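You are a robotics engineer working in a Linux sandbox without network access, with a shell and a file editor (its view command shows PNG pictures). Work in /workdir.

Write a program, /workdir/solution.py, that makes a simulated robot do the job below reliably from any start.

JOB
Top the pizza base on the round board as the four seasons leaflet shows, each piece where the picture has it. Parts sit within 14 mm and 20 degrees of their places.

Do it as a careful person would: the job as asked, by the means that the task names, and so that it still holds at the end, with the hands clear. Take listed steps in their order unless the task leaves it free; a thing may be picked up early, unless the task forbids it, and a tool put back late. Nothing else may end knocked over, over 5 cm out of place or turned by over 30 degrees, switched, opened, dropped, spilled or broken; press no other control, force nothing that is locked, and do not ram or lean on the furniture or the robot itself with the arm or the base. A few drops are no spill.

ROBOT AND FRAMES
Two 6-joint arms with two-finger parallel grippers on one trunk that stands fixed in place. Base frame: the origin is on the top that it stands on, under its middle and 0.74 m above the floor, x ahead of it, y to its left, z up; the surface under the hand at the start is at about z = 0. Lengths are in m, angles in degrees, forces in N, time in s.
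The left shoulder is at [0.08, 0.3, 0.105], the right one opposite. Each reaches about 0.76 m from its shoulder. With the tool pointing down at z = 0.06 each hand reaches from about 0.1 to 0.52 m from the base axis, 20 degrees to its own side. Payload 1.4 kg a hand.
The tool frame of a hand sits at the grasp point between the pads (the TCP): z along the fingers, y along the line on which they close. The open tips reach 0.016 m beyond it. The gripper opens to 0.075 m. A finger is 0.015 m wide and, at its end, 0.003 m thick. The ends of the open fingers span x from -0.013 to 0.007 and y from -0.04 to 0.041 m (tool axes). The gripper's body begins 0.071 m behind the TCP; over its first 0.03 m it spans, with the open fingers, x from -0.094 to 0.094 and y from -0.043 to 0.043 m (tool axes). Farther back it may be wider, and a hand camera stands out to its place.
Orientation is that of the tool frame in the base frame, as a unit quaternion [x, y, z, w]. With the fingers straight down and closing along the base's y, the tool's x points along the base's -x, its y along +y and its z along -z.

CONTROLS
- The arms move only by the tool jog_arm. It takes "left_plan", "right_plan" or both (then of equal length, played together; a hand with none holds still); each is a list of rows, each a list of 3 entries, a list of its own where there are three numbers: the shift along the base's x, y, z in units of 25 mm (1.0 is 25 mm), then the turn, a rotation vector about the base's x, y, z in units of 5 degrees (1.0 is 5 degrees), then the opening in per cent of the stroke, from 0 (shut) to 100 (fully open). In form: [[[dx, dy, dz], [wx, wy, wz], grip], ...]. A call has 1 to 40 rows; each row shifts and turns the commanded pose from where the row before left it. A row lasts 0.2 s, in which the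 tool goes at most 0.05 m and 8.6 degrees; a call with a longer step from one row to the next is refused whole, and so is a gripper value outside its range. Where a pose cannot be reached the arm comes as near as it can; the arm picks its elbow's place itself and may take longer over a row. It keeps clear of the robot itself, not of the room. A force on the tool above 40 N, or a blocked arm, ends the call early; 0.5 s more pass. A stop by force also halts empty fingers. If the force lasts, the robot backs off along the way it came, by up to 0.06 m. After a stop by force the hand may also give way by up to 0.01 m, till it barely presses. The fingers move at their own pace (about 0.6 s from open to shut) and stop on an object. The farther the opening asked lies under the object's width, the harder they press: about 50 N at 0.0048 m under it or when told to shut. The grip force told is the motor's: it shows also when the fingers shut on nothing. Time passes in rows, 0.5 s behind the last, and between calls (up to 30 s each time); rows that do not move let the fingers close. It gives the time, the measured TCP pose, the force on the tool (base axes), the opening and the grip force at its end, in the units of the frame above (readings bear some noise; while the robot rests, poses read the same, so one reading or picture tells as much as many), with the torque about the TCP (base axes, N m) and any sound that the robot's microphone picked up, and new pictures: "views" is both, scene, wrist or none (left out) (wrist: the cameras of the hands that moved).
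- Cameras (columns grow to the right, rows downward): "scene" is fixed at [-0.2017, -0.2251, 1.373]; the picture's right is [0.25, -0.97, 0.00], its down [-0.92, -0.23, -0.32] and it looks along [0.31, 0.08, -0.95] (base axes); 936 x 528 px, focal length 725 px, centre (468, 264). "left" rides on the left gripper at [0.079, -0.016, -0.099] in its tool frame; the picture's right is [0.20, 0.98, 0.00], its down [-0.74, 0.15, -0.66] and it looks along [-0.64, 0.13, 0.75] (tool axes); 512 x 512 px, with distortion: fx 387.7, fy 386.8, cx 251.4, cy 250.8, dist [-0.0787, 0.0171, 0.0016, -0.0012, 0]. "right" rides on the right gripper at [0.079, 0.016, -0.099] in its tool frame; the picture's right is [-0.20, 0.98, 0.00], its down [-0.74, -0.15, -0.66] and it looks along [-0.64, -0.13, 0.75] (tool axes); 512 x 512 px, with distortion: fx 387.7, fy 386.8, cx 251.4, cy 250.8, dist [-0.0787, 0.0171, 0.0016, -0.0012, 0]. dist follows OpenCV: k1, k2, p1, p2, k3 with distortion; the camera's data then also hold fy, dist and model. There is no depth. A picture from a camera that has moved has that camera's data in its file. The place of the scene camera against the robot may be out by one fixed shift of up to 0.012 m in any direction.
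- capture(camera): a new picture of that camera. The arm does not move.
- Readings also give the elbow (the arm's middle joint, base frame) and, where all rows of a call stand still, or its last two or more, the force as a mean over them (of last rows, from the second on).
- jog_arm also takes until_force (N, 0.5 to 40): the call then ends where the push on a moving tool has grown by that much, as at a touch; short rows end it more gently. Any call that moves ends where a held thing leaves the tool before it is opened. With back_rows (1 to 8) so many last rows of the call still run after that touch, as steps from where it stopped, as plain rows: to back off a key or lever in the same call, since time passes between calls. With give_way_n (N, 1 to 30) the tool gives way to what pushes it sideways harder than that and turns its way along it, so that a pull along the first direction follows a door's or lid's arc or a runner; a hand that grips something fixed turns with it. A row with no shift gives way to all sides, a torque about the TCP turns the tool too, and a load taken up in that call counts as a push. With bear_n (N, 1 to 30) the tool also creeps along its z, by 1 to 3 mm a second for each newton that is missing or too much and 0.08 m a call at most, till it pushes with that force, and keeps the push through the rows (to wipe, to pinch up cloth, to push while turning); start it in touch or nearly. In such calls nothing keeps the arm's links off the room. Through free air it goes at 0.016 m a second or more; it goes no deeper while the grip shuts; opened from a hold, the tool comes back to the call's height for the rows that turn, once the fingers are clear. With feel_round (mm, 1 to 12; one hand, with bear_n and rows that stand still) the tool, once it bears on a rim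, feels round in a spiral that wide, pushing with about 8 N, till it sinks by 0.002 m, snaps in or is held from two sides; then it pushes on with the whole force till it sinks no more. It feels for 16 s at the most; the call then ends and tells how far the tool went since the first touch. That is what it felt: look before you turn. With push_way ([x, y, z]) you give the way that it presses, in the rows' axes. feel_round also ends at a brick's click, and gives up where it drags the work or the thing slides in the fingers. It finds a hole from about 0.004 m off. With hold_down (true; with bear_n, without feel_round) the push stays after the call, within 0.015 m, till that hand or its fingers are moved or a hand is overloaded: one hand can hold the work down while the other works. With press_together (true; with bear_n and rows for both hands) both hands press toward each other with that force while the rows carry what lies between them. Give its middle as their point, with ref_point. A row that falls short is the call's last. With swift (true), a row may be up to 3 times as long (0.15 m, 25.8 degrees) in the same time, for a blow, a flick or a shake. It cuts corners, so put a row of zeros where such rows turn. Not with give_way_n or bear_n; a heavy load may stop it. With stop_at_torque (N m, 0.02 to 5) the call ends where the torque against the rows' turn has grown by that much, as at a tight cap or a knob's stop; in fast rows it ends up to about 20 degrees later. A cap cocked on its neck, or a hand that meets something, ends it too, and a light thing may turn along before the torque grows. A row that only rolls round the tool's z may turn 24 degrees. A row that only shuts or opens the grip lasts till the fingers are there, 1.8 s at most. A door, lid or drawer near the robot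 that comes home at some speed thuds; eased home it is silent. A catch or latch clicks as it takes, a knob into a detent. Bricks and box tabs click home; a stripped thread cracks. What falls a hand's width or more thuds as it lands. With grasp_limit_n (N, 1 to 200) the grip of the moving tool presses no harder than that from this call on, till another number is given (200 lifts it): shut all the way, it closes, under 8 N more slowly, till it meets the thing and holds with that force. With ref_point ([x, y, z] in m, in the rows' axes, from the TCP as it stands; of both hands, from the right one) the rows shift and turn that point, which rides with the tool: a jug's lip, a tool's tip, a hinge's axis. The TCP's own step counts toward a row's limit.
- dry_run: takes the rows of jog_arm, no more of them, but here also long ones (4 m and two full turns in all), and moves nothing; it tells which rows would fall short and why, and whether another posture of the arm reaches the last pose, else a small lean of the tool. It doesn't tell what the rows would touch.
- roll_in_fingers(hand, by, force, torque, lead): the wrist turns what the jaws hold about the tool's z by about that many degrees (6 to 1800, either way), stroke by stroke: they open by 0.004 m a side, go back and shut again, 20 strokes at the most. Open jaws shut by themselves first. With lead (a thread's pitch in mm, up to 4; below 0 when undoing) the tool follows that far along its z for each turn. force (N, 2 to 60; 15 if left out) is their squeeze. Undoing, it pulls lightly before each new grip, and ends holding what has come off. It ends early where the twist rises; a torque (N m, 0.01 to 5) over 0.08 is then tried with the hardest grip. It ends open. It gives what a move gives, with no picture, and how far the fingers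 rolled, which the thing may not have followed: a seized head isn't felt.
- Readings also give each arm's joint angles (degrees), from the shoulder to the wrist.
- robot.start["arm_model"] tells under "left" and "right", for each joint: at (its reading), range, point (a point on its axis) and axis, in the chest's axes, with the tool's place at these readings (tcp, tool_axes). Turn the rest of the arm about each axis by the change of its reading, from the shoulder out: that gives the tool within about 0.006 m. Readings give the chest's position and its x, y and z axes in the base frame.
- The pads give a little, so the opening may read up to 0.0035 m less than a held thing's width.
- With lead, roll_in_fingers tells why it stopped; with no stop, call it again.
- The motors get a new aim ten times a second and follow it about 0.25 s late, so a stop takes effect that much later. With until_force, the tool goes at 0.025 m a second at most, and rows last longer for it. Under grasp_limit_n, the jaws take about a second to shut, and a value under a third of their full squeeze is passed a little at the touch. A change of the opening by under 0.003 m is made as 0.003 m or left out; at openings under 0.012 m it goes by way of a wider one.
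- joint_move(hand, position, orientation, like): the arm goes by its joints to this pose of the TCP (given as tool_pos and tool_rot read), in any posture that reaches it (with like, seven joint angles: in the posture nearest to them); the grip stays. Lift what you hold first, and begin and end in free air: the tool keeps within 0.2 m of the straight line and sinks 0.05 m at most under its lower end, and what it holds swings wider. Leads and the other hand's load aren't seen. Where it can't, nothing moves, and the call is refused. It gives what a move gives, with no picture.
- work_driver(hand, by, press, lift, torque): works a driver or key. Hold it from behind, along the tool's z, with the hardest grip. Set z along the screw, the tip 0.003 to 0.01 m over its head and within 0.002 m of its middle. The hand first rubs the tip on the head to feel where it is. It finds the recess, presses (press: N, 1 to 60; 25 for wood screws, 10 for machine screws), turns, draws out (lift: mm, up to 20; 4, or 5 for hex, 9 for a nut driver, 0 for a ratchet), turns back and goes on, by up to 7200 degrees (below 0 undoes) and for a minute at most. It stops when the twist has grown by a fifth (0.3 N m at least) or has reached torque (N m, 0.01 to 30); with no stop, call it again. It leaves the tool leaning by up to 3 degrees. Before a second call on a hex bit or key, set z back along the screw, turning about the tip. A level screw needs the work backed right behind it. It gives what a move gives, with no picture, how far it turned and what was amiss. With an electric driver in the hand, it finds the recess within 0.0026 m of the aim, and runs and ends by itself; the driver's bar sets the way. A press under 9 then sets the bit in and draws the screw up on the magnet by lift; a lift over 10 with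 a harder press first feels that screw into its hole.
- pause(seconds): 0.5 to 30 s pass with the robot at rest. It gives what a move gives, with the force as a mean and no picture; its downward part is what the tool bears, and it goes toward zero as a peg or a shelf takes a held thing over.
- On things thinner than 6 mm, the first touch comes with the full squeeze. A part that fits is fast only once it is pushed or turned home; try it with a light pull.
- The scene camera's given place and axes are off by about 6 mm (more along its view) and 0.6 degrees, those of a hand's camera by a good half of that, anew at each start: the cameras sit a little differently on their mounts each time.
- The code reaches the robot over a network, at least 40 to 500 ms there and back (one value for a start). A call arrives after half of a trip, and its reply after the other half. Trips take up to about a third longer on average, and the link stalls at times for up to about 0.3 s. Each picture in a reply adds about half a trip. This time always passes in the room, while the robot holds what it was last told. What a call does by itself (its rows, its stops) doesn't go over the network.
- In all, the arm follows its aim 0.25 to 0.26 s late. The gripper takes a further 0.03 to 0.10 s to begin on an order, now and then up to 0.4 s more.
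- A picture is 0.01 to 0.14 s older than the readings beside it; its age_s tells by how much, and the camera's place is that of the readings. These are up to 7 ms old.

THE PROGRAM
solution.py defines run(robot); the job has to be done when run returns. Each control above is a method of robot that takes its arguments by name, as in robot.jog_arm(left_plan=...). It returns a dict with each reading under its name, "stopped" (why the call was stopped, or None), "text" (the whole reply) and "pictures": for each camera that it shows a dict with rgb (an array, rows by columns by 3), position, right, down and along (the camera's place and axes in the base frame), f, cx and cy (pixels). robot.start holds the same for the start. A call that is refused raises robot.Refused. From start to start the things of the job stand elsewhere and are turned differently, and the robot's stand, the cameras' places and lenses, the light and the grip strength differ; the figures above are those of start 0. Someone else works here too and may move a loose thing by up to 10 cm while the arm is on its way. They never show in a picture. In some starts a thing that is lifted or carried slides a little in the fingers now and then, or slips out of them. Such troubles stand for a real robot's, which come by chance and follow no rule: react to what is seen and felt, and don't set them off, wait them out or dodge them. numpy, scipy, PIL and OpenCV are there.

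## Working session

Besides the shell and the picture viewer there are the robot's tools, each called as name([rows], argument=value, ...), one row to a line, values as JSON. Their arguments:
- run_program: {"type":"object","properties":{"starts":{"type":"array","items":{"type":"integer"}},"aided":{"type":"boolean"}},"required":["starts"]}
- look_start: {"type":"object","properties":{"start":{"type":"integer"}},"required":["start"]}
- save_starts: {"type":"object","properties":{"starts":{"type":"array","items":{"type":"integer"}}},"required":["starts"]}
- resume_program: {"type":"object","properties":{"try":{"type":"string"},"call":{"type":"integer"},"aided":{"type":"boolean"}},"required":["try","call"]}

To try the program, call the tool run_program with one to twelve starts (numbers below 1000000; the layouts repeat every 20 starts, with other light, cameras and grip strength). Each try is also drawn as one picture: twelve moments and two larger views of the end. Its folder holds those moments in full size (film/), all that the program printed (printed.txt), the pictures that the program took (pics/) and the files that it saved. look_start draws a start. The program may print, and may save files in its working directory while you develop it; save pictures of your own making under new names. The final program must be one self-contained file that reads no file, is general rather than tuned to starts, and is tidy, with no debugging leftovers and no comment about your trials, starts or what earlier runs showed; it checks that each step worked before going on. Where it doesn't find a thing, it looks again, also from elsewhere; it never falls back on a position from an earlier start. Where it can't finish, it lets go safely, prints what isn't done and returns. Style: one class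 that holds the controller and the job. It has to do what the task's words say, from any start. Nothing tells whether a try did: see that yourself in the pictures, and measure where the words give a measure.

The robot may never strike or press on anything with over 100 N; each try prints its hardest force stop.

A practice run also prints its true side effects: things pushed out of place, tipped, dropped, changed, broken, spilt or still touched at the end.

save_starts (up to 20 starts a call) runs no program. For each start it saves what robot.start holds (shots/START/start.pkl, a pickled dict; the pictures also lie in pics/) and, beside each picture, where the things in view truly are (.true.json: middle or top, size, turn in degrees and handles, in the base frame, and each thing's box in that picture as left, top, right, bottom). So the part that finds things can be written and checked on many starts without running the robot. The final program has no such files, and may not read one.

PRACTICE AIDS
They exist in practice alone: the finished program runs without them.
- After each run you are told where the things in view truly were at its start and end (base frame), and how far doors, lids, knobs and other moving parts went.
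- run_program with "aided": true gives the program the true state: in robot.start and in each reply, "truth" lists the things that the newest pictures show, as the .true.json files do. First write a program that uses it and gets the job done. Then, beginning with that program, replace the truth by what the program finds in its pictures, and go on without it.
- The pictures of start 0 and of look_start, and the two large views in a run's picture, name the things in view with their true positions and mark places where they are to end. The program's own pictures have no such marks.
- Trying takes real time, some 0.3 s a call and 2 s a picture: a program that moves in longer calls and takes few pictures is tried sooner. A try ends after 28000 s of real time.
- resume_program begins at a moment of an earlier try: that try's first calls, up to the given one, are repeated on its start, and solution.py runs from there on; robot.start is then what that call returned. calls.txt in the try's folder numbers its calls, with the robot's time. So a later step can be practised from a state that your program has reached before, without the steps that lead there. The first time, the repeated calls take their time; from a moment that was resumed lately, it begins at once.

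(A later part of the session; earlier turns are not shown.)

View /workdir/tmp/leaf13.png

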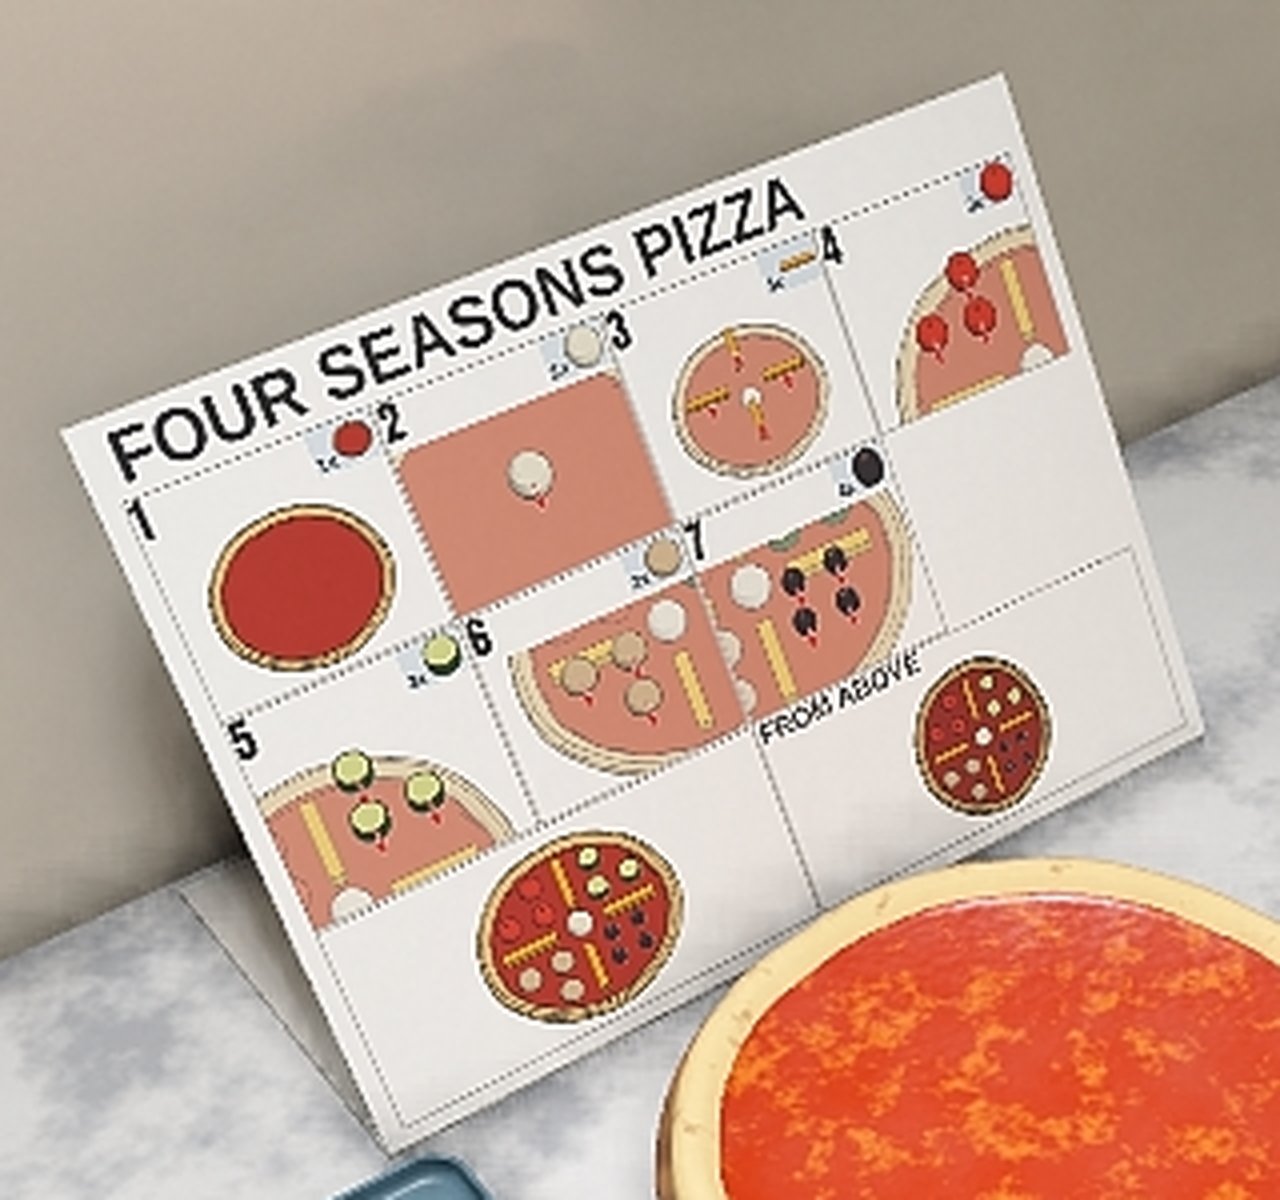

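View /workdir/tmp/w.png

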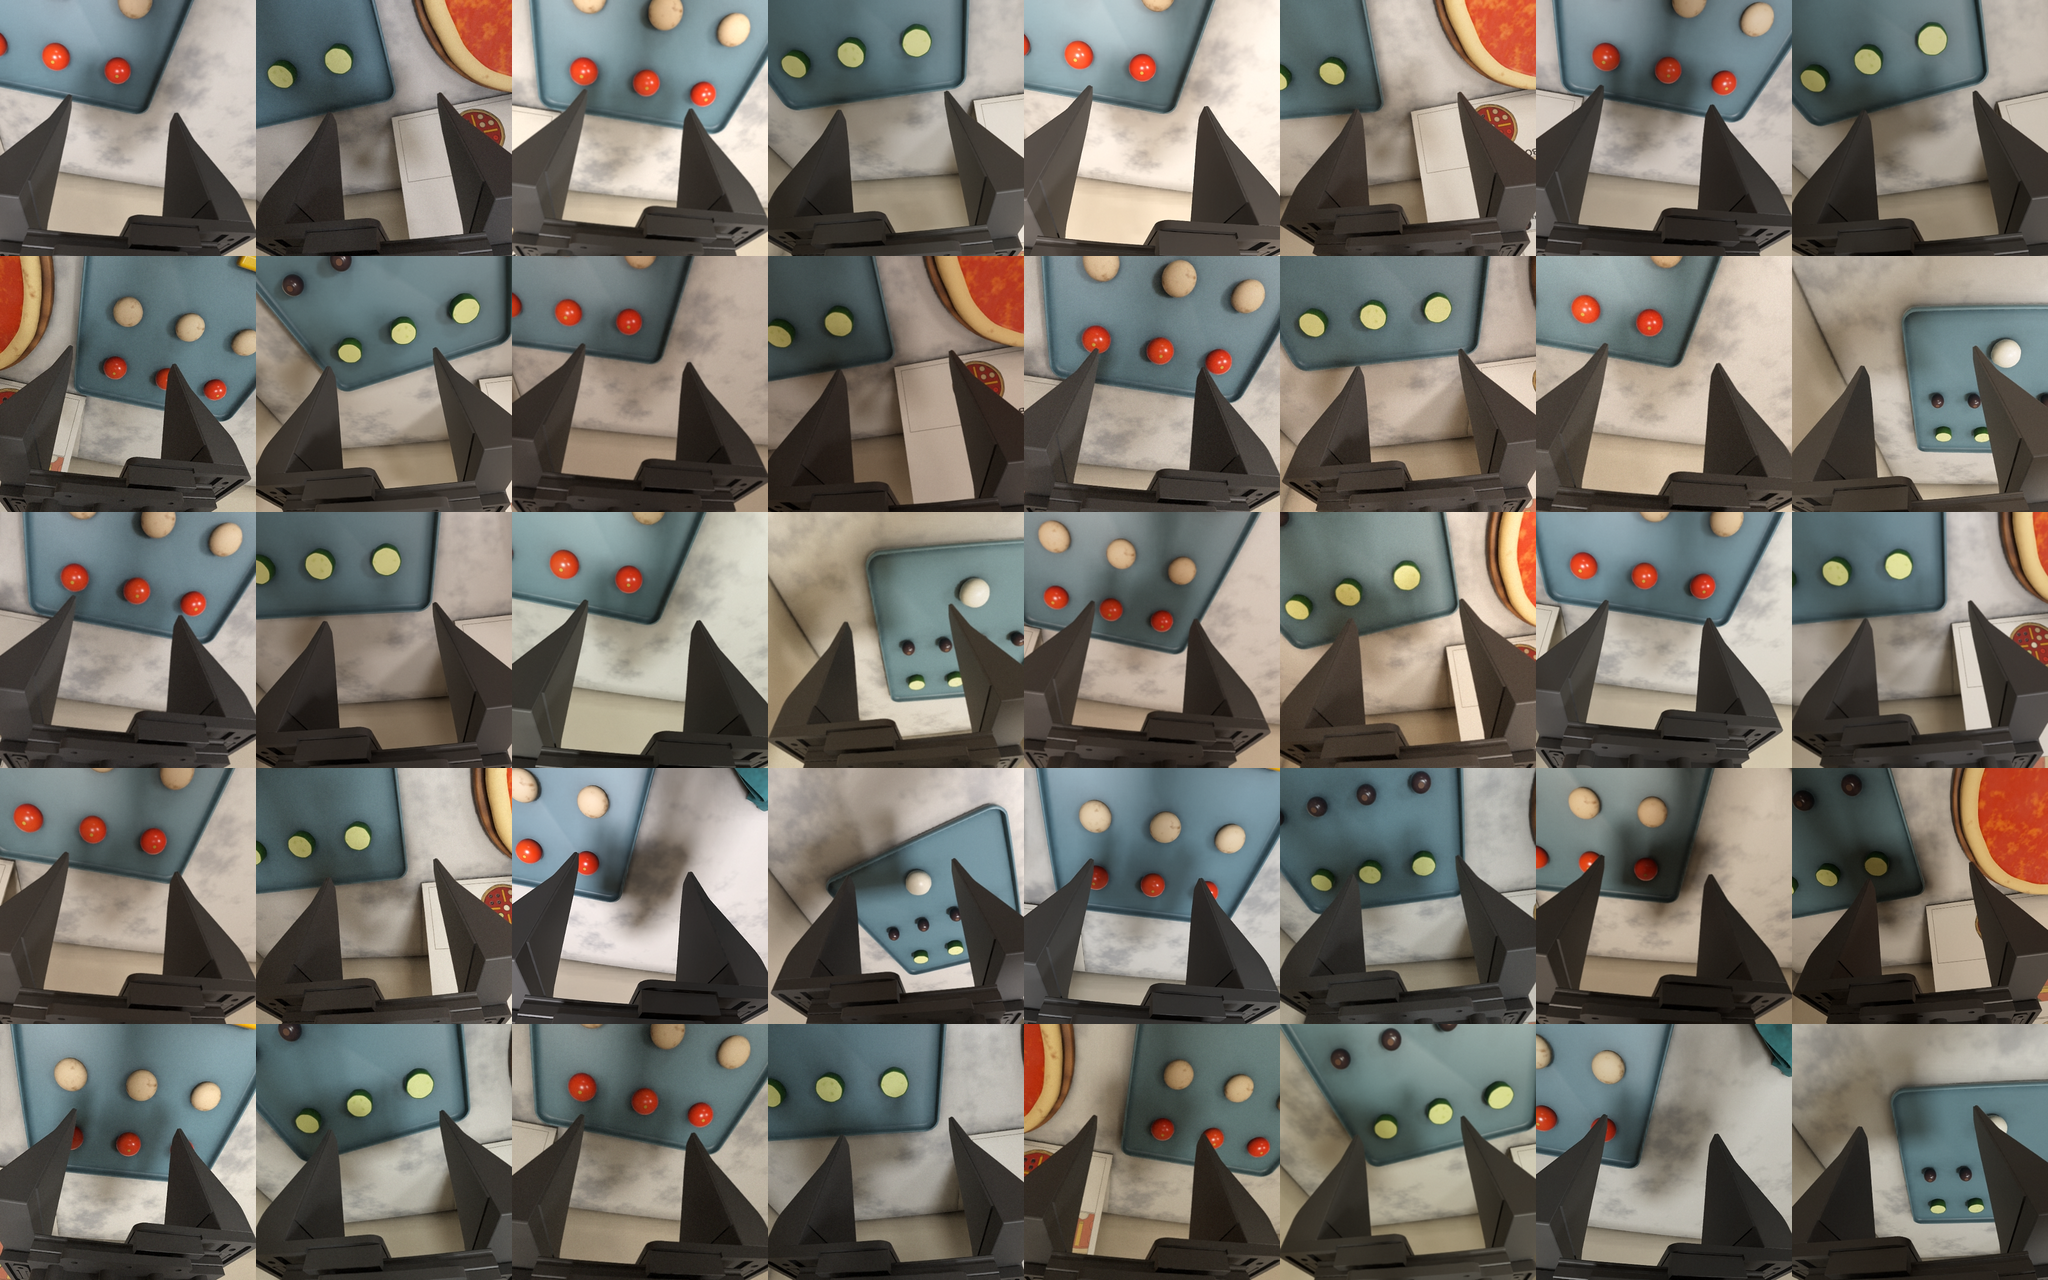

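```bash
cd /workdir; mkdir -p dev; cat > dev/lib.py <<'EOF'
import numpy as np, pickle, json, cv2
from scipy.spatial.transform import Rotation as Rot
from scipy.optimize import least_squares
def load(s): return pickle.load(open(f'/workdir/shots/{s}/start.pkl','rb'))
def camR(p): 
    R=np.array([p['right'],p['down'],p['along']],float).T
    u,_,v=np.linalg.svd(R); return u@v
def rays(p,uv):
    K=np.array([[p['f'],0,p['cx']],[0,p.get('fy',p['f']),p['cy']],[0,0,1.]])
    d=np.array(p.get('dist',[0]*5),float)
    n=cv2.undistortPoints(np.asarray(uv,float).reshape(-1,1,2),K,d).reshape(-1,2)
    return np.c_[n,np.ones(len(n))]
def onplane(p,uv,z):
    r=rays(p,uv)@camR(p).T; o=np.array(p['position'])
    return o+r*((z-o[2])/r[:,2])[:,None]
def proj(p,X):
    K=np.array([[p['f'],0,p['cx']],[0,p.get('fy',p['f']),p['cy']],[0,0,1.]])
    d=np.array(p.get('dist',[0]*5),float)
    Xc=(np.asarray(X,float).reshape(-1,3)-p['position'])@camR(p)
    return cv2.projectPoints(Xc,np.zeros(3),np.zeros(3),K,d)[0].reshape(-1,2)
class Arm:
    def __init__(s,m,chest):
        i=[0,1,3,4,5,6]
        s.q0=np.radians(np.array(m['at'])[i]); s.rng=np.radians(np.array(m['range'])[i])
        s.pt=np.array(m['point'])[i]+chest; s.ax=np.array(m['axis'])[i]; s.ax/=np.linalg.norm(s.ax,axis=1)[:,None]
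        s.tcp=np.array(m['tcp'])+chest; s.R0=np.array(m['tool_axes']).T
    def fk(s,q,jac=False):
        R=np.eye(3);t=np.zeros(3);A=[];P=[]
        for k in range(6):
            A.append(R@s.ax[k]);P.append(R@s.pt[k]+t)
            Rk=cv2.Rodrigues(s.ax[k]*(q[k]-s.q0[k]))[0]
            t=t+R@(s.pt[k]-Rk@s.pt[k]);R=R@Rk
        p=R@s.tcp+t
        if jac:
            A=np.array(A);P=np.array(P)
            return p,R@s.R0,np.r_[np.cross(A,p-P).T,A.T]
        return p,R@s.R0
    def ik(s,p,R,q=None):
        q=s.q0.copy() if q is None else q.copy()
        for it in range(80):
            pp,RR,J=s.fk(q,True)
            e=np.r_[p-pp,0.2*cv2.Rodrigues(R@RR.T)[0].ravel()]; J[3:]*=0.2
            if np.linalg.norm(e)<1e-4: break
            dq=np.linalg.solve(J.T@J+1e-4*np.eye(6),J.T@e)
            dq*=min(1,0.4/np.abs(dq).max())
            q=np.clip(q+dq,s.rng[:,0],s.rng[:,1])
        return q,np.linalg.norm(e)
def toolR(yaw,tilt):
    return Rot.from_euler('z',yaw,degrees=True).as_matrix()@Rot.from_euler('y',-tilt,degrees=True).as_matrix()@np.diag([-1.,1,-1])
EOF
cat > dev/a1.py <<'EOF'
from lib import *
M=[]
for s in range(20):
    d=load(s);p=d['pictures']['scene']
    xs=np.arange(0.75,0.0,-0.002);ys=np.arange(0.6,-0.7,-0.002)
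    X,Y=np.meshgrid(xs,ys,indexing='ij')
    uv=proj(p,np.c_[X.ravel(),Y.ravel(),np.full(X.size,0.02)]).reshape(*X.shape,2).astype(np.float32)
    top=cv2.remap(p['rgb'],uv[...,0],uv[...,1],cv2.INTER_LINEAR)
    hsv=cv2.cvtColor(top,cv2.COLOR_RGB2HSV)
    m=((hsv[...,1]>170)&((hsv[...,0]<12)|(hsv[...,0]>172))).astype(np.uint8)
    m=cv2.morphologyEx(m,cv2.MORPH_CLOSE,np.ones((7,7)))
    n,l,st,c=cv2.connectedComponentsWithStats(m)
    st[0,4]=0
    for i in range(n):
        if c[i,1]>330:st[i,4]=0
    k=st[:,4].argmax()
    cn=max(cv2.findContours((l==k).astype(np.uint8),0,1)[0],key=len)
    (u,v),r=cv2.minEnclosingCircle(cn)
    print(s,round(0.75-v*0.002,3),round(0.6-u*0.002,3),round(r*.002,3))
    M.append(top)
G=np.vstack([np.hstack(M[i*4:i*4+4]) for i in range(5)])
cv2.imwrite('../tmp/tops.png',cv2.resize(G[...,::-1],None,fx=.75,fy=.75,interpolation=cv2.INTER_AREA))
d=load(0);a=Arm(d['arm_model']['left'],np.array(d['chest position']))
for z in (0.012,0.035,0.08,0.12,0.2,0.25):
  for tilt in (-40,-20,0,10,20,25,30,35):
    ok=[];q=None
    for r in np.arange(0.05,0.7,0.01):
        q,e=a.ik(np.array([0.06+r,0.3,z]),toolR(0,tilt))
        if e<1e-3: ok.append(r)
    print(z,tilt,np.round([min(ok),max(ok)],2) if ok else None,len(ok))
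EOF
cd dev; python3 a1.py
```

```text
0 0.335 -0.104 0.128
1 0.355 0.024 0.13
2 0.35 -0.103 0.13
3 0.325 0.011 0.128
4 0.406 0.06 0.13
5 0.356 -0.085 0.13
6 0.398 0.001 0.101
7 0.346 -0.096 0.129
8 0.342 -0.016 0.13
9 0.343 -0.11 0.129
10 0.396 -0.047 0.13
11 0.292 -0.065 0.101
12 0.288 -0.069 0.11
13 0.373 -0.132 0.128
14 0.402 0.007 0.129
15 0.392 -0.091 0.128
16 0.382 0.022 0.128
17 0.36 -0.006 0.129
18 0.387 0.076 0.129
19 0.392 -0.16 0.13
0.012 -40 [0.05 0.24] 20
0.012 -20 [0.05 0.36] 32
0.012 0 [0.05 0.46] 42
0.012 10 [0.05 0.51] 47
0.012 20 [0.05 0.55] 51
0.012 25 [0.05 0.57] 53
0.012 30 [0.06 0.6 ] 55
0.012 35 [0.08 0.62] 55
0.035 -40 [0.05 0.22] 18
0.035 -20 [0.05 0.34] 30
0.035 0 [0.05 0.45] 41
0.035 10 [0.05 0.5 ] 46
0.035 20 [0.05 0.54] 50
0.035 25 [0.05 0.57] 53
0.035 30 [0.05 0.59] 55
0.035 35 [0.07 0.61] 55
0.08 -40 [0.05 0.14] 10
0.08 -20 [0.05 0.29] 25
0.08 0 [0.05 0.43] 39
0.08 10 [0.05 0.48] 44
0.08 20 [0.05 0.53] 49
0.08 25 [0.05 0.55] 51
0.08 30 [0.05 0.57] 53
0.08 35 [0.05 0.6 ] 56
0.12 -40 None 0
0.12 -20 [0.11 0.18] 8
0.12 0 [0.06 0.39] 34
0.12 10 [0.05 0.45] 41
0.12 20 [0.05 0.51] 47
0.12 25 [0.05 0.53] 49
0.12 30 [0.05 0.55] 51
0.12 35 [0.05 0.58] 54
0.2 -40 None 0
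0.2 -20 None 0
0.2 0 None 0
0.2 10 [0.16 0.35] 20
0.2 20 [0.11 0.44] 34
0.2 25 [0.09 0.47] 39
0.2 30 [0.08 0.5 ] 43
0.2 35 [0.07 0.53] 47
0.25 -40 None 0
0.25 -20 None 0
0.25 0 None 0
0.25 10 None 0
0.25 20 [0.2  0.35] 16
0.25 25 [0.16 0.41] 26
0.25 30 [0.13 0.45] 33
0.25 35 [0.11 0.48] 38
```

View /workdir/tmp/tops.png

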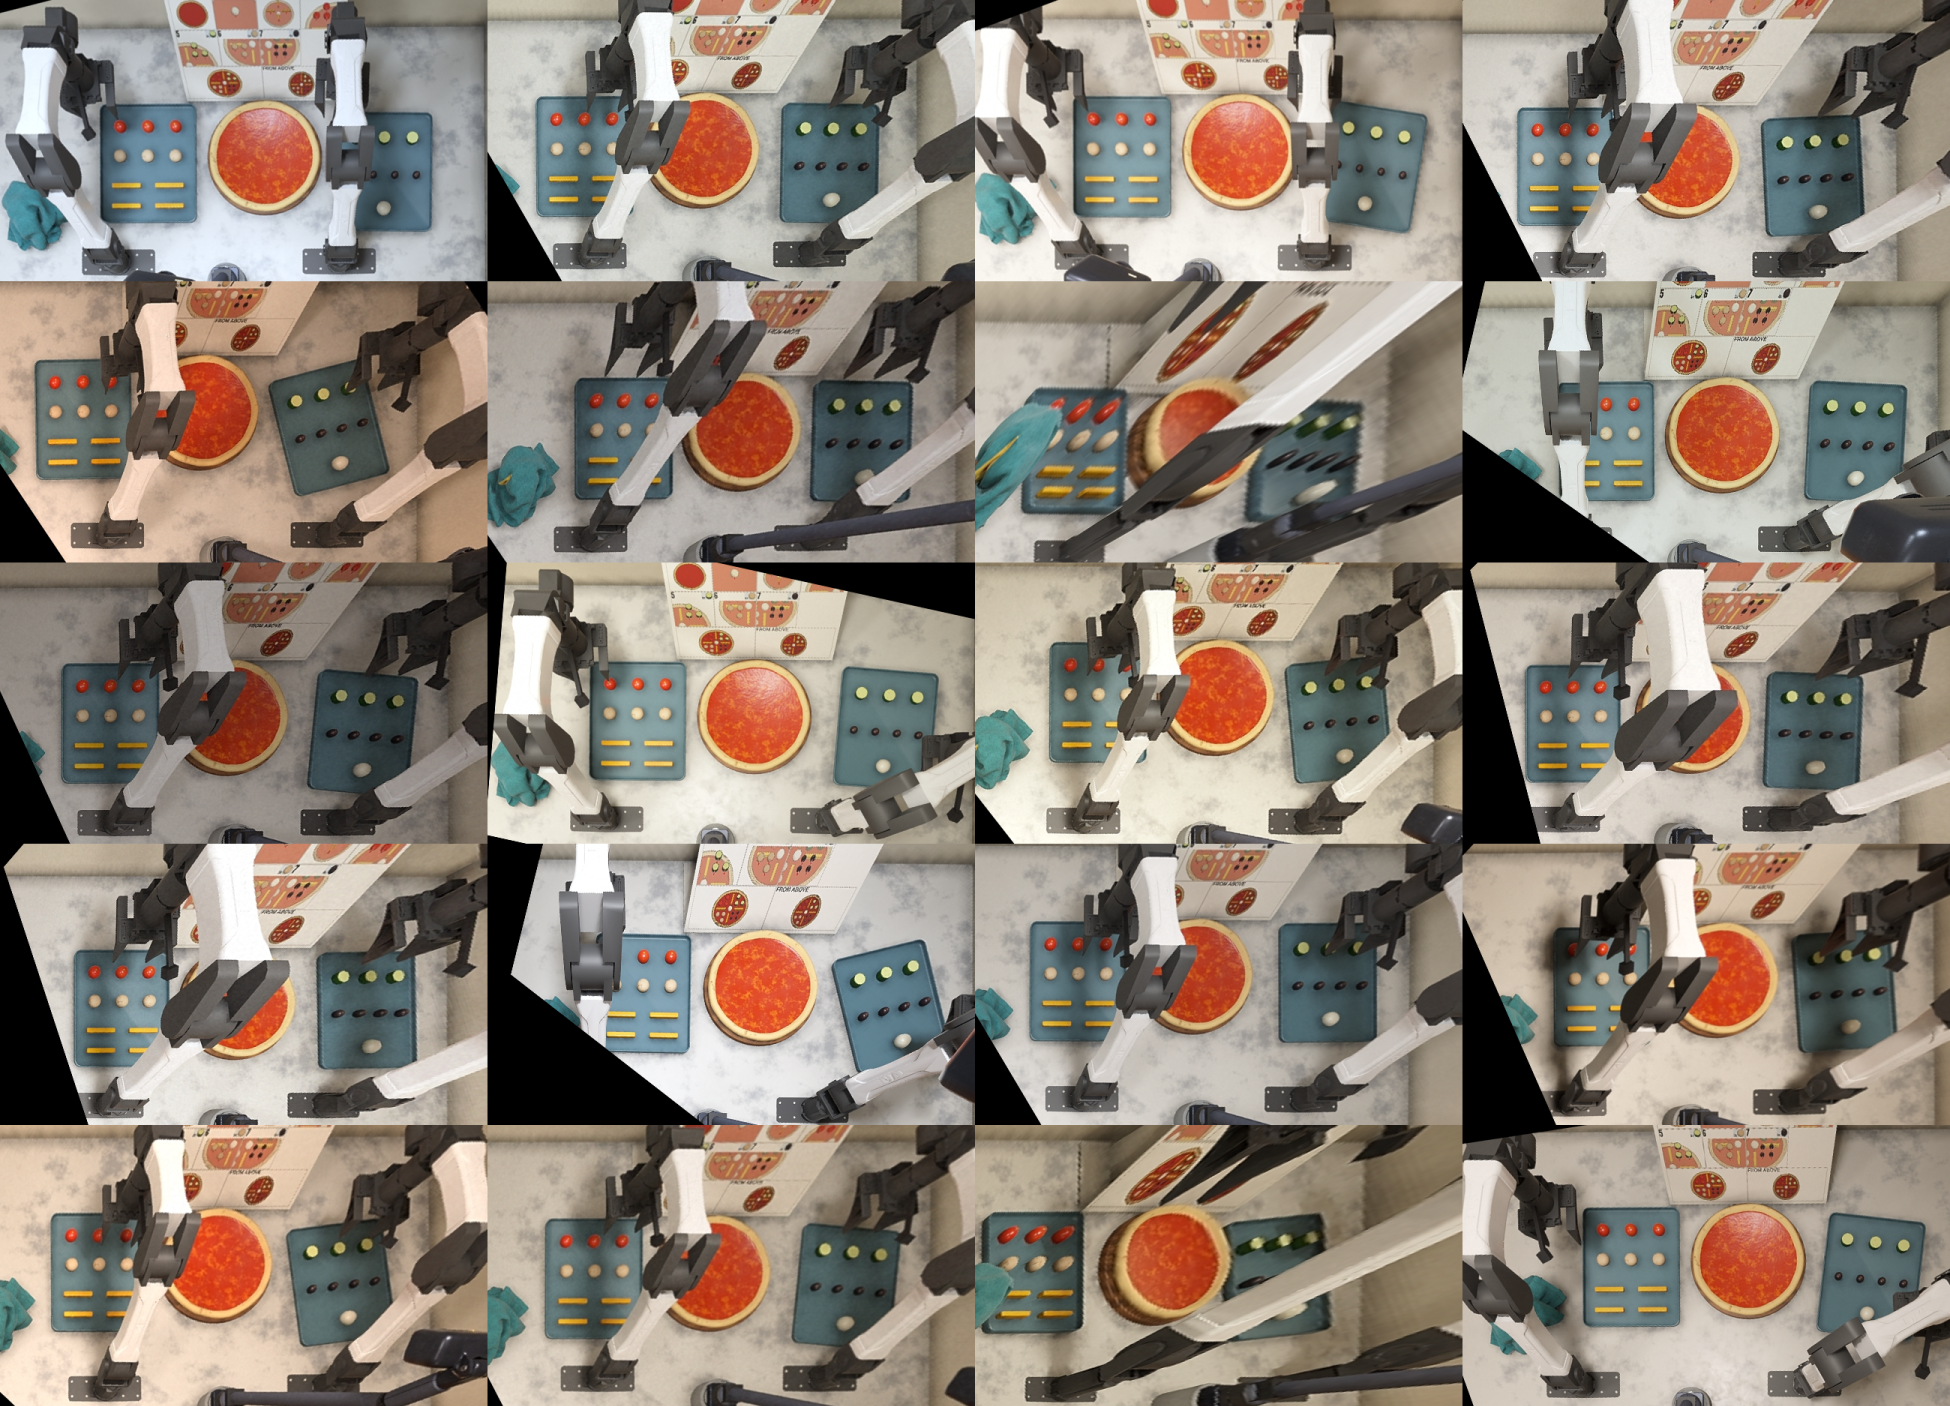

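```bash
cd /workdir; cat > solution.py <<'EOF'
import numpy as np, pickle, os, sys, time
from scipy.spatial.transform import Rotation as Rot
def toolR(yaw,tilt):
    return Rot.from_euler('z',yaw,degrees=True).as_matrix()@Rot.from_euler('y',-tilt,degrees=True).as_matrix()@np.diag([-1.,1,-1])
def run(robot):
    print(os.getcwd(), os.path.exists('/workdir/dev/lib.py'), sys.version, [a for a in dir(robot) if not a.startswith('_')])
    S=robot.start; log=[S]
    print(S.get('truth'))
    cmd={h:(np.array(S[h+'_tool_pos']),Rot.from_quat(S[h+'_tool_rot']).as_matrix()) for h in('left','right')}
    def go(h,p,yaw,tilt,g=100,views='wrist'):
        p=np.array(p);R=toolR(yaw,tilt);p0,R0=cmd[h]
        w=Rot.from_matrix(R@R0.T).as_rotvec(degrees=True)
        n=int(max(2,np.ceil(np.linalg.norm(p-p0)/0.03),np.ceil(np.linalg.norm(w)/8)))
        rows=[[list((p-p0)/n/0.025),list(w/n/5),g]]*n+[[[0,0,0],[0,0,0],g]]*2
        r=robot.jog_arm(**{h+'_plan':rows},views=views); cmd[h]=(p,R)
        e=Rot.from_matrix(Rot.from_quat(r[h+'_tool_rot']).as_matrix()@R.T).as_rotvec(degrees=True)
        print(h,p,yaw,tilt,'->',np.round((np.array(r[h+'_tool_pos'])-p)*1000,1),np.round(e,1),r[h+'_force'],r['stopped'],r['t'])
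        r['cmd']=(h,p,R); log.append(r); return r
    r=go('right',[0.36,-0.24,0.15],0,35); print(r['text'])
    go('right',[0.44,-0.22,0.14],0,45)
    go('right',[0.48,-0.22,0.13],0,45)
    go('right',[0.49,-0.22,0.13],0,35)
    go('right',[0.46,-0.20,0.13],10,30)
    go('right',[0.44,-0.08,0.14],15,40)
    go('right',[0.46,-0.03,0.13],15,40)
    go('right',[0.34,-0.12,0.2],30,15)
    go('right',[0.28,-0.16,0.2],30,15)
    go('right',[0.34,-0.12,0.10],30,15)
    go('right',[0.34,-0.12,0.06],30,15)
    for p,y,t in [([.22,-.38,.15],-25,10),([.25,-.4,.12],-25,0),([.2,-.38,.10],-25,0),([.25,-.42,.07],-25,0),([.28,-.42,.07],0,15),([.3,-.42,.12],-25,15),([.3,-.42,.12],25,5),([.3,-.42,.12],-70,5),([.25,-.4,.12],-25,0)]:
        go('right',p,y,t)
    for p,y,t in [([.3,.22,.13],-10,0),([.24,.22,.13],-10,0),([.2,.22,.18],-10,10),([.3,.22,.13],-10,0),([.3,.22,.08],-10,0),([.3,.22,.05],-10,0),([.3,.22,.13],-10,0),([.3,.22,.13],-50,0),([.3,.22,.13],-90,0),([.3,.22,.1],-90,15),([.3,.22,.13],-10,0),([.3,.22,.13],40,0),([.3,.22,.13],-10,0),([.3,.22,.13],-10,20),([.3,.22,.13],-10,0)]:
        go('left',p,y,t)
    for g in (60,30,0,100): go('left',[.3,.22,.13],-10,0,g)
    go('left',[.28,0.02,.18],-50,15)
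    go('left',[.30,-0.03,.1],-50,20)
    go('left',[.33,-0.08,.07],-50,20)
    go('left',[.24,.22,.13],-10,0,views='both')
    pickle.dump([dict(x) for x in log],open('log.pkl','wb'))
EOF
```

```text
(no output)
```

run_program(starts=[0], aided=true)

```text
start 0: the program ran to its end; ended at 84 s after 43 calls; force stops 0; side effects: none; picture: runs/004_start0/film.png
truly, at the start (base frame, m): mozzarella ball middle [0.199, -0.42, 0.017], turned -91.0 degrees; yellow pepper strip middle [0.21, 0.273, 0.01], turned -90.0 degrees; yellow pepper strip middle [0.21, 0.157, 0.01], turned -90.0 degrees; yellow pepper strip middle [0.265, 0.273, 0.01], turned -90.0 degrees; yellow pepper strip middle [0.265, 0.157, 0.01], turned -90.0 degrees; tomato half middle [0.425, 0.29, 0.014], turned -90.0 degrees; tomato half middle [0.425, 0.215, 0.014], turned -90.0 degrees; tomato half middle [0.425, 0.14, 0.014], turned -90.0 degrees; courgette round middle [0.39, -0.347, 0.012], turned -91.0 degrees; courgette round middle [0.389, -0.422, 0.012], turned -91.0 degrees; courgette round middle [0.388, -0.497, 0.012], turned -91.0 degrees; mushroom cap middle [0.345, 0.29, 0.013], turned -90.0 degrees; mushroom cap middle [0.345, 0.215, 0.013], turned -90.0 degrees; mushroom cap middle [0.345, 0.14, 0.013], turned -90.0 degrees; black olive middle [0.29, -0.392, 0.015], turned -91.0 degrees; black olive middle [0.289, -0.45, 0.015], turned -91.0 degrees
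truly, at the end (base frame, m): mozzarella ball middle [0.198, -0.52, 0.017], turned -98.0 degrees; yellow pepper strip middle [0.21, 0.273, 0.01], turned -90.0 degrees; yellow pepper strip middle [0.21, 0.157, 0.01], turned -90.0 degrees; yellow pepper strip middle [0.265, 0.273, 0.01], turned -90.0 degrees; yellow pepper strip middle [0.265, 0.157, 0.01], turned -90.0 degrees; tomato half middle [0.425, 0.29, 0.014], turned -90.0 degrees; tomato half middle [0.425, 0.215, 0.014], turned -90.0 degrees; tomato half middle [0.425, 0.14, 0.014], turned -90.0 degrees; courgette round middle [0.39, -0.347, 0.012], turned -91.0 degrees; courgette round middle [0.389, -0.422, 0.012], turned -91.0 degrees; courgette round middle [0.388, -0.497, 0.012], turned -91.0 degrees; mushroom cap middle [0.345, 0.29, 0.013], turned -90.0 degrees; mushroom cap middle [0.345, 0.215, 0.013], turned -90.0 degrees; mushroom cap middle [0.345, 0.14, 0.013], turned -90.0 degrees; black olive middle [0.29, -0.334, 0.015], turned -91.0 degrees; black olive middle [0.29, -0.392, 0.015], turned -91.0 degrees
ht [ 0.3  -0.42  0.12] -25 15 -> [0.4 0.4 0.9] [-0.1 -0.4  0.3] [-0.7, 0.2, -1.4] None 30.7
right [ 0.3  -0.42  0.12] 25 5 -> [0.7 0.3 0.4] [-0.1 -0.3 -0.4] [-1.3, 0.6, -1.0] None 33.1
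right [ 0.3  -0.42  0.12] -70 5 -> [ 1.1  1.  -0.2] [ 0.1 -0.1  0.4] [1.3, -2.0, 0.0] None 36.6
right [ 0.25 -0.4   0.12] -25 0 -> [1.  0.  0.8] [-0.4 -0.  -0.4] [-0.3, -0.6, -0.7] None 38.8
left [0.3  0.22 0.13] -10 0 -> [-0.1  0.3  0.6] [-0.2  0.4 -0.1] [1.8, -0.5, 0.3] None 40.9
left [0.24 0.22 0.13] -10 0 -> [ 1.1 -0.2 -0.1] [-0.4 -0.1 -0.3] [1.2, -0.8, 0.6] None 42.3
left [0.2  0.22 0.18] -10 10 -> [-0.9 -1.3  0.2] [-0.   0.2 -0.3] [-0.3, -0.2, -1.3] None 44.0
left [0.3  0.22 0.13] -10 0 -> [-2.2  0.1 -0.5] [0.5 0.1 0.2] [-2.0, -0.1, -1.0] None 45.8
left [0.3  0.22 0.08] -10 0 -> [1.5 0.  2.3] [ 0.3 -0.3  0.2] [-0.4, 0.0, 0.8] None 47.3
left [0.3  0.22 0.05] -10 0 -> [ 1.  -0.3  1.3] [ 0.3 -0.1  0. ] [0.1, 0.6, 1.3] None 48.7
left [0.3  0.22 0.13] -10 0 -> [ 1.9  0.9 -0.2] [ 0.5 -0.   0.1] [-0.1, -1.0, -1.0] None 50.4
left [0.3  0.22 0.13] -50 0 -> [-0.1 -0.6  0.1] [0.3 0.  0.2] [2.2, -0.7, 0.8] None 52.6
left [0.3  0.22 0.13] -90 0 -> [ 0.5 -0.2  0.2] [ 0.2 -0.1  0.2] [2.1, 0.1, -0.1] None 54.7
left [0.3  0.22 0.1 ] -90 15 -> [-1.5  1.5  1.4] [ 0.5 -0.2  0.3] [1.2, -0.5, 0.5] None 56.1
left [0.3  0.22 0.13] -10 0 -> [ 0.3 -0.3  0.2] [-0.  -0.2 -0.4] [-1.0, 1.3, -1.5] None 59.4
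left [0.3  0.22 0.13] 40 0 -> [ 1.  -0.3 -0.1] [-0.1 -0.  -0.5] [1.9, -0.7, 0.6] None 61.8
left [0.3  0.22 0.13] -10 0 -> [ 0.  -0.4  0.4] [-0.1 -0.1  0.2] [-2.2, 0.1, -0.9] None 64.2
left [0.3  0.22 0.13] -10 20 -> [ 0.7 -0.7  0. ] [ 0.1  0.3 -0.2] [2.5, -0.8, -0.1] None 65.9
left [0.3  0.22 0.13] -10 0 -> [0.4 0.  0.1] [ 0.3 -0.3  0. ] [-2.6, 0.1, -1.5] None 67.5
left [0.3  0.22 0.13] -10 0 -> [ 0.8 -0.7  0.1] [ 0.1 -0.1  0.1] [1.4, -0.1, 1.1] None 69.2
left [0.3  0.22 0.13] -10 0 -> [ 0.8 -0.8  0.1] [ 0.1 -0.1  0.1] [0.4, 0.2, 0.2] None 70.8
left [0.3  0.22 0.13] -10 0 -> [ 0.7 -0.8  0.1] [ 0.1 -0.1  0.1] [-1.0, 0.3, 0.2] None 72.5
left [0.3  0.22 0.13] -10 0 -> [ 0.7 -0.8  0.1] [ 0.1 -0.1  0.1] [0.1, 0.4, 1.0] None 74.3
left [0.28 0.02 0.18] -50 15 -> [-0.1  0.1 -0.2] [-0.1 -0.   0.2] [-1.2, 2.1, -0.6] None 76.8
left [ 0.3  -0.03  0.1 ] -50 20 -> [-1.3  1.5  0.7] [ 0.2  0.2 -0.1] [1.9, -1.6, 0.9] None 78.6
left [ 0.33 -0.08  0.07] -50 20 -> [-0.6  1.1  0.3] [ 0.1  0.2 -0.3] [-2.4, 3.3, -1.1] None 80.3
left [0.24 0.22 0.13] -10 0 -> [ 1.3 -0.4 -0.7] [ 0.1 -0.2  0.1] [2.1, -1.1, 1.9] None 83.5
```

```bash
cd /workdir; ls runs/004_start0 runs/004_start0/* | head -100; head -c 6000 runs/004_start0/printed.txt; head -20 runs/004_start0/calls.txt
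```

```text
runs/004_start0/calls.txt
runs/004_start0/film.png
runs/004_start0/log.pkl
runs/004_start0/printed.txt
runs/004_start0/solution.py

runs/004_start0:
calls.txt
film
film.png
log.pkl
pics
printed.txt
solution.py

runs/004_start0/film:
00_0s.png
01_5s.png
02_18s.png
03_24s.png
04_31s.png
05_42s.png
06_49s.png
07_62s.png
08_68s.png
09_74s.png
10_84s.png
11_84s.png

runs/004_start0/pics:
000_left.json
000_left.png
000_right.json
000_right.png
000_scene.json
000_scene.png
001_right.json
001_right.png
002_right.json
002_right.png
003_right.json
003_right.png
005_right.json
005_right.png
006_right.json
006_right.png
007_right.json
007_right.png
008_right.json
008_right.png
010_right.json
010_right.png
011_right.json
011_right.png
012_right.json
012_right.png
014_right.json
014_right.png
015_right.json
015_right.png
016_right.json
016_right.png
018_right.json
018_right.png
019_right.json
019_right.png
020_right.json
020_right.png
021_right.json
021_right.png
023_right.json
023_right.png
024_right.json
024_right.png
026_right.json
026_right.png
027_left.json
027_left.png
028_left.json
028_left.png
030_left.json
030_left.png
031_left.json
031_left.png
032_left.json
032_left.png
033_left.json
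033_left.png
035_left.json
035_left.png
036_left.json
036_left.png
037_left.json
037_left.png
039_left.json
039_left.png
040_left.json
040_left.png
041_left.json
041_left.png
/workdir/runs/004_start0 True 3.13.15 (main, Aug  5 2026, 12:25:43) [GCC 15.3.0] ['Refused', 'start']
[{'name': 'mozzarella ball', 'centre': [0.199, -0.42, 0.017], 'size': [0.036, 0.036, 0.025], 'yaw': -91.0, 'tilt': 0, 'foot_top_z': [0.004, 0.029]}, {'name': 'yellow pepper strip', 'centre': [0.21, 0.273, 0.01], 'size': [0.078, 0.013, 0.012], 'yaw': -90.0, 'tilt': 0, 'foot_top_z': [0.004, 0.016]}, {'name': 'yellow pepper strip', 'centre': [0.21, 0.157, 0.01], 'size': [0.078, 0.013, 0.012], 'yaw': -90.0, 'tilt': 0, 'foot_top_z': [0.004, 0.016]}, {'name': 'yellow pepper strip', 'centre': [0.265, 0.273, 0.01], 'size': [0.078, 0.013, 0.012], 'yaw': -90.0, 'tilt': 0, 'foot_top_z': [0.004, 0.016]}, {'name': 'yellow pepper strip', 'centre': [0.265, 0.157, 0.01], 'size': [0.078, 0.013, 0.012], 'yaw': -90.0, 'tilt': 0, 'foot_top_z': [0.004, 0.016]}, {'name': 'tomato half', 'centre': [0.425, 0.29, 0.014], 'size': [0.032, 0.032, 0.02], 'yaw': -90.0, 'tilt': 0, 'foot_top_z': [0.004, 0.024]}, {'name': 'tomato half', 'centre': [0.425, 0.215, 0.014], 'size': [0.032, 0.032, 0.02], 'yaw': -90.0, 'tilt': 0, 'foot_top_z': [0.004, 0.024]}, {'name': 'tomato half', 'centre': [0.425, 0.14, 0.014], 'size': [0.032, 0.032, 0.02], 'yaw': -90.0, 'tilt': 0, 'foot_top_z': [0.004, 0.024]}, {'name': 'courgette round', 'centre': [0.39, -0.347, 0.012], 'size': [0.032, 0.032, 0.015], 'yaw': -91.0, 'tilt': 0, 'foot_top_z': [0.004, 0.019]}, {'name': 'courgette round', 'centre': [0.389, -0.422, 0.012], 'size': [0.032, 0.032, 0.015], 'yaw': -91.0, 'tilt': 0, 'foot_top_z': [0.004, 0.019]}, {'name': 'courgette round', 'centre': [0.388, -0.497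, 0.012], 'size': [0.032, 0.032, 0.015], 'yaw': -91.0, 'tilt': 0, 'foot_top_z': [0.004, 0.019]}, {'name': 'mushroom cap', 'centre': [0.345, 0.29, 0.013], 'size': [0.034, 0.034, 0.018], 'yaw': -90.0, 'tilt': 0, 'foot_top_z': [0.004, 0.022]}, {'name': 'mushroom cap', 'centre': [0.345, 0.215, 0.013], 'size': [0.034, 0.034, 0.018], 'yaw': -90.0, 'tilt': 0, 'foot_top_z': [0.004, 0.022]}, {'name': 'mushroom cap', 'centre': [0.345, 0.14, 0.013], 'size': [0.034, 0.034, 0.018], 'yaw': -90.0, 'tilt': 0, 'foot_top_z': [0.004, 0.022]}, {'name': 'black olive', 'centre': [0.29, -0.392, 0.015], 'size': [0.021, 0.021, 0.021], 'yaw': -91.0, 'tilt': 0, 'foot_top_z': [0.004, 0.025]}, {'name': 'black olive', 'centre': [0.289, -0.45, 0.015], 'size': [0.021, 0.021, 0.021], 'yaw': -91.0, 'tilt': 0, 'foot_top_z': [0.004, 0.025]}]
right [ 0.36 -0.24  0.15] 0 35 -> [-0.4  0.9 -0.7] [0.1 0.4 0.1] [2.1, 0.4, 1.7] None 2.0
t: 2.0
left_tool_pos: [0.3972, 0.2973, 0.1326]
left_tool_rot: [-0.003, 1.0, -0.003, -0.001]
left_force: [0.8, 0.7, -0.6]
left_mean force: [0.43, 0.34, 0.27]
left_torque: [0.03, -0.01, 0.04]
left_finger_gap: 0.0751
left_gripper_force: 0.1
left_joint angles: [0.3, 24.9, 0.0, 72.4, 82.9, 89.7, 0.5]
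left_elbow: [0.1911, 0.299, 0.3439]
right_tool_pos: [0.3596, -0.2391, 0.1493]
right_tool_rot: [-0.001, 0.955, 0.001, 0.297]
right_force: [2.1, 0.4, 1.7]
right_mean force: [1.14, -0.01, 0.96]
right_torque: [0.01, 0.07, 0.01]
right_finger_gap: 0.0751
right_gripper_force: 0.0
right_joint angles: [14.1, -14.1, 0.0, 115.2, 45.0, 97.8, 11.6]
right_elbow: [0.017, -0.3111, 0.361]
right joints allow a turn about the tool's z of: [110.0, -140.0]
chest position: [0.0, 0.0, 0.1049]
chest axes: [[1.0, 0.0, 0.0], [0.0, 1.0, 0.0], [0.0, 0.0, 1.0]]
right [ 0.44 -0.22  0.14] 0 45 -> [-1.   1.8  0.6] [0.1 0.4 0. ] [-0.4, -0.3, 0.9] None 3.6
right [ 0.48 -0.22  0.13] 0 45 -> [-0.6 -0.5  0.9] [-0.1  0.4 -0.4] [-0.2, 0.1, -0.4] None 5.2
right [ 0.49 -0.22  0.13] 0 35 -> [ 0.9 -0.5  1.6] [-0.1 -0.4 -0.1] [-2.9, -0.4, -1.8] None 6.7
right [ 0.46 -0.2   0.13] 10 30 -> [ 2.   0.2 -0.9] [ 0.1 -0.2 -0.5] [1.7, 1.0, 0.2] None 8.2
right [ 0.44 -0.08  0.14] 15 40 -> [-2.4  0.3 -0.5] [-0.3  0.5  0.3] [0.5, 0.2, 0.2] None 10.2
right [ 0.46 -0.03  0.13] 15 40 -> [0.4 1.4 0.1] [ 0.2 -0.1  0.3] [-2.5, -2.0, -1.4] None 11.7
right [ 0.34 -0.12  0.2 ] 30 15 -> [ 1.6 -0.2 -0.2] [-0.3 -0.3 -0.4] [-0.2, 0.4, -1.0] None 13.9
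right [ 0.28 -0.16  0.2 ] 30 15 -> [1.1 0.8 0.1] [-0.5 -0.2 -0.3] [2.3, 1.4, 0.6] None 15.6
right [ 0.34 -0.12  0.1 ] 30 15 -> [-0.4 -0.9  1.2] [-0.3 -0.3 -0.2] [0.2, 0.4, 1.3] None 17.6
right [ 0.34 -0.12  0.06] 30 15 -> [ 0.7 -0.3  1.8] [-0.3 -0.3 -0.2] [0.7, 0.4, 0.1] None 19.1
right [ 0.22 -0.38  0.15] -25 10 -> [-0.1  0.   1.1] [-0.2  0.1 -0.2] [-1.0, -0.6, -1.2] None 22.4
right [ 0.25 -0.4   0.12] -25 0 -> [-0.4 -0.8 -0.2] [-0.1  0.1 -0.3] [-1.3, 1.1, -1.0] None 23.9
right [ 0.2  -0.38  0.1 ] -25 0 -> [-0.1  0.5 -1.1] [ 0.1  0.4 -0.4] [2.1, -0.4, 0.3] None 25.4
right [ 0.25 -0.42  0.07] -25 0 -> [ 0.   1.6 -1.6] [-0.1  0.2 -0.3] [-1.7, 0.7, -0.5] None 27.0
right [ 0.28 -0.42  0.07] 0 15 -> [-0.9 -0.3 -0.3] [-0.2  0.4 -0.3] [1.9, -0.4, 0.3] None 28.8
right [ 0.3  -0.42  0.12] -25 15 -> [0.4 0.4 0.9] [-0.1 -0.4  0.3] [-0.7, 0.2, -1.4] None 30.7
right [ 0.3  -0.42  0.12] 25 5 -> [0.7 0.3 0.4] [-0.1 -0.3 -0.4] [-1.3, 0.6, -1.0] None 33.1
right [ 0.3  -0.42  0.12] -70 5 -> [ 1.1  1.  -0.2] [ 0.1 -0.1  0.4] [1.3, -2.0, 0.0] None 36.6
right [ 0.25 -0.4   0.12] -25 0 -> [1.  0.  0.8] [-0.4 -0.  -0.4] [-0.3, -0.6, -0.7] None 38.8
left [0.3  0.22 0.13] -10 0 -> [-0.1  0.3  0.6] [-0.2  0.4 -0.1] [1.8, -0.5, 0.3] None 40.9
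left [0.24 0.22 0.13] -10 0 -> [ 1.1 -0.2 -0.1] [-0.4 -0.1 -0.3] [1.2, -0.8, 0.6] None 42.3
left [0.2  0.22 0.18] -10 10 -> [-0.9 -1.3  0.2] [-0.   0.2 -0.3] [-0.3, -0.2, -1.3] None 44.0
left [0.3  0.22 0.13] -10 0 -> [-2.2  0.1 -0.5] [0.5 0.1 0.2] [-2.0, -0.1, -1.0] None 45.8
left [0.3  0.22 0.08] -10 0 -> [1.5 0.  2.3] [ 0.3 -0.3  0.2] [-0.4, 0.0, 0.8] None 47.3
left [0.3  0.22 0.05] -10 0 -> [ 1.  -0.3  1.3] [ 0.3 -0.1  0. ] [0.1, 0.6, 1.3] None 48.7
left [0.3  0.22 0.13] -10 0 -> [ 1.9  0.9 -0.2] [ 0.5 -0.   0.1] [-0.1, -1.0, -1.0] None 50.4
left [0.3  0.22 0.13] -50 0 -> [-0.1 -0.6  0.1] [0.3 0.  0.2] [2.2, -0.7, 0.8] None 52.6
left [0.3  0.22 0.13] -90 0 -> [ 0.5 -0.2  0.2] [ 0.2 -0.1  0.2] [2.1, 0.1, -0.1] Non1 2.0 s jog_arm
2 3.6 s jog_arm
3 5.2 s jog_arm
4 6.7 s jog_arm
5 8.2 s jog_arm
6 10.2 s jog_arm
7 11.7 s jog_arm
8 13.9 s jog_arm
9 15.6 s jog_arm
10 17.6 s jog_arm
11 19.1 s jog_arm
12 22.4 s jog_arm
13 23.9 s jog_arm
14 25.4 s jog_arm
15 27.0 s jog_arm
16 28.8 s jog_arm
17 30.7 s jog_arm
18 33.1 s jog_arm
19 36.6 s jog_arm
20 38.8 s jog_arm
```

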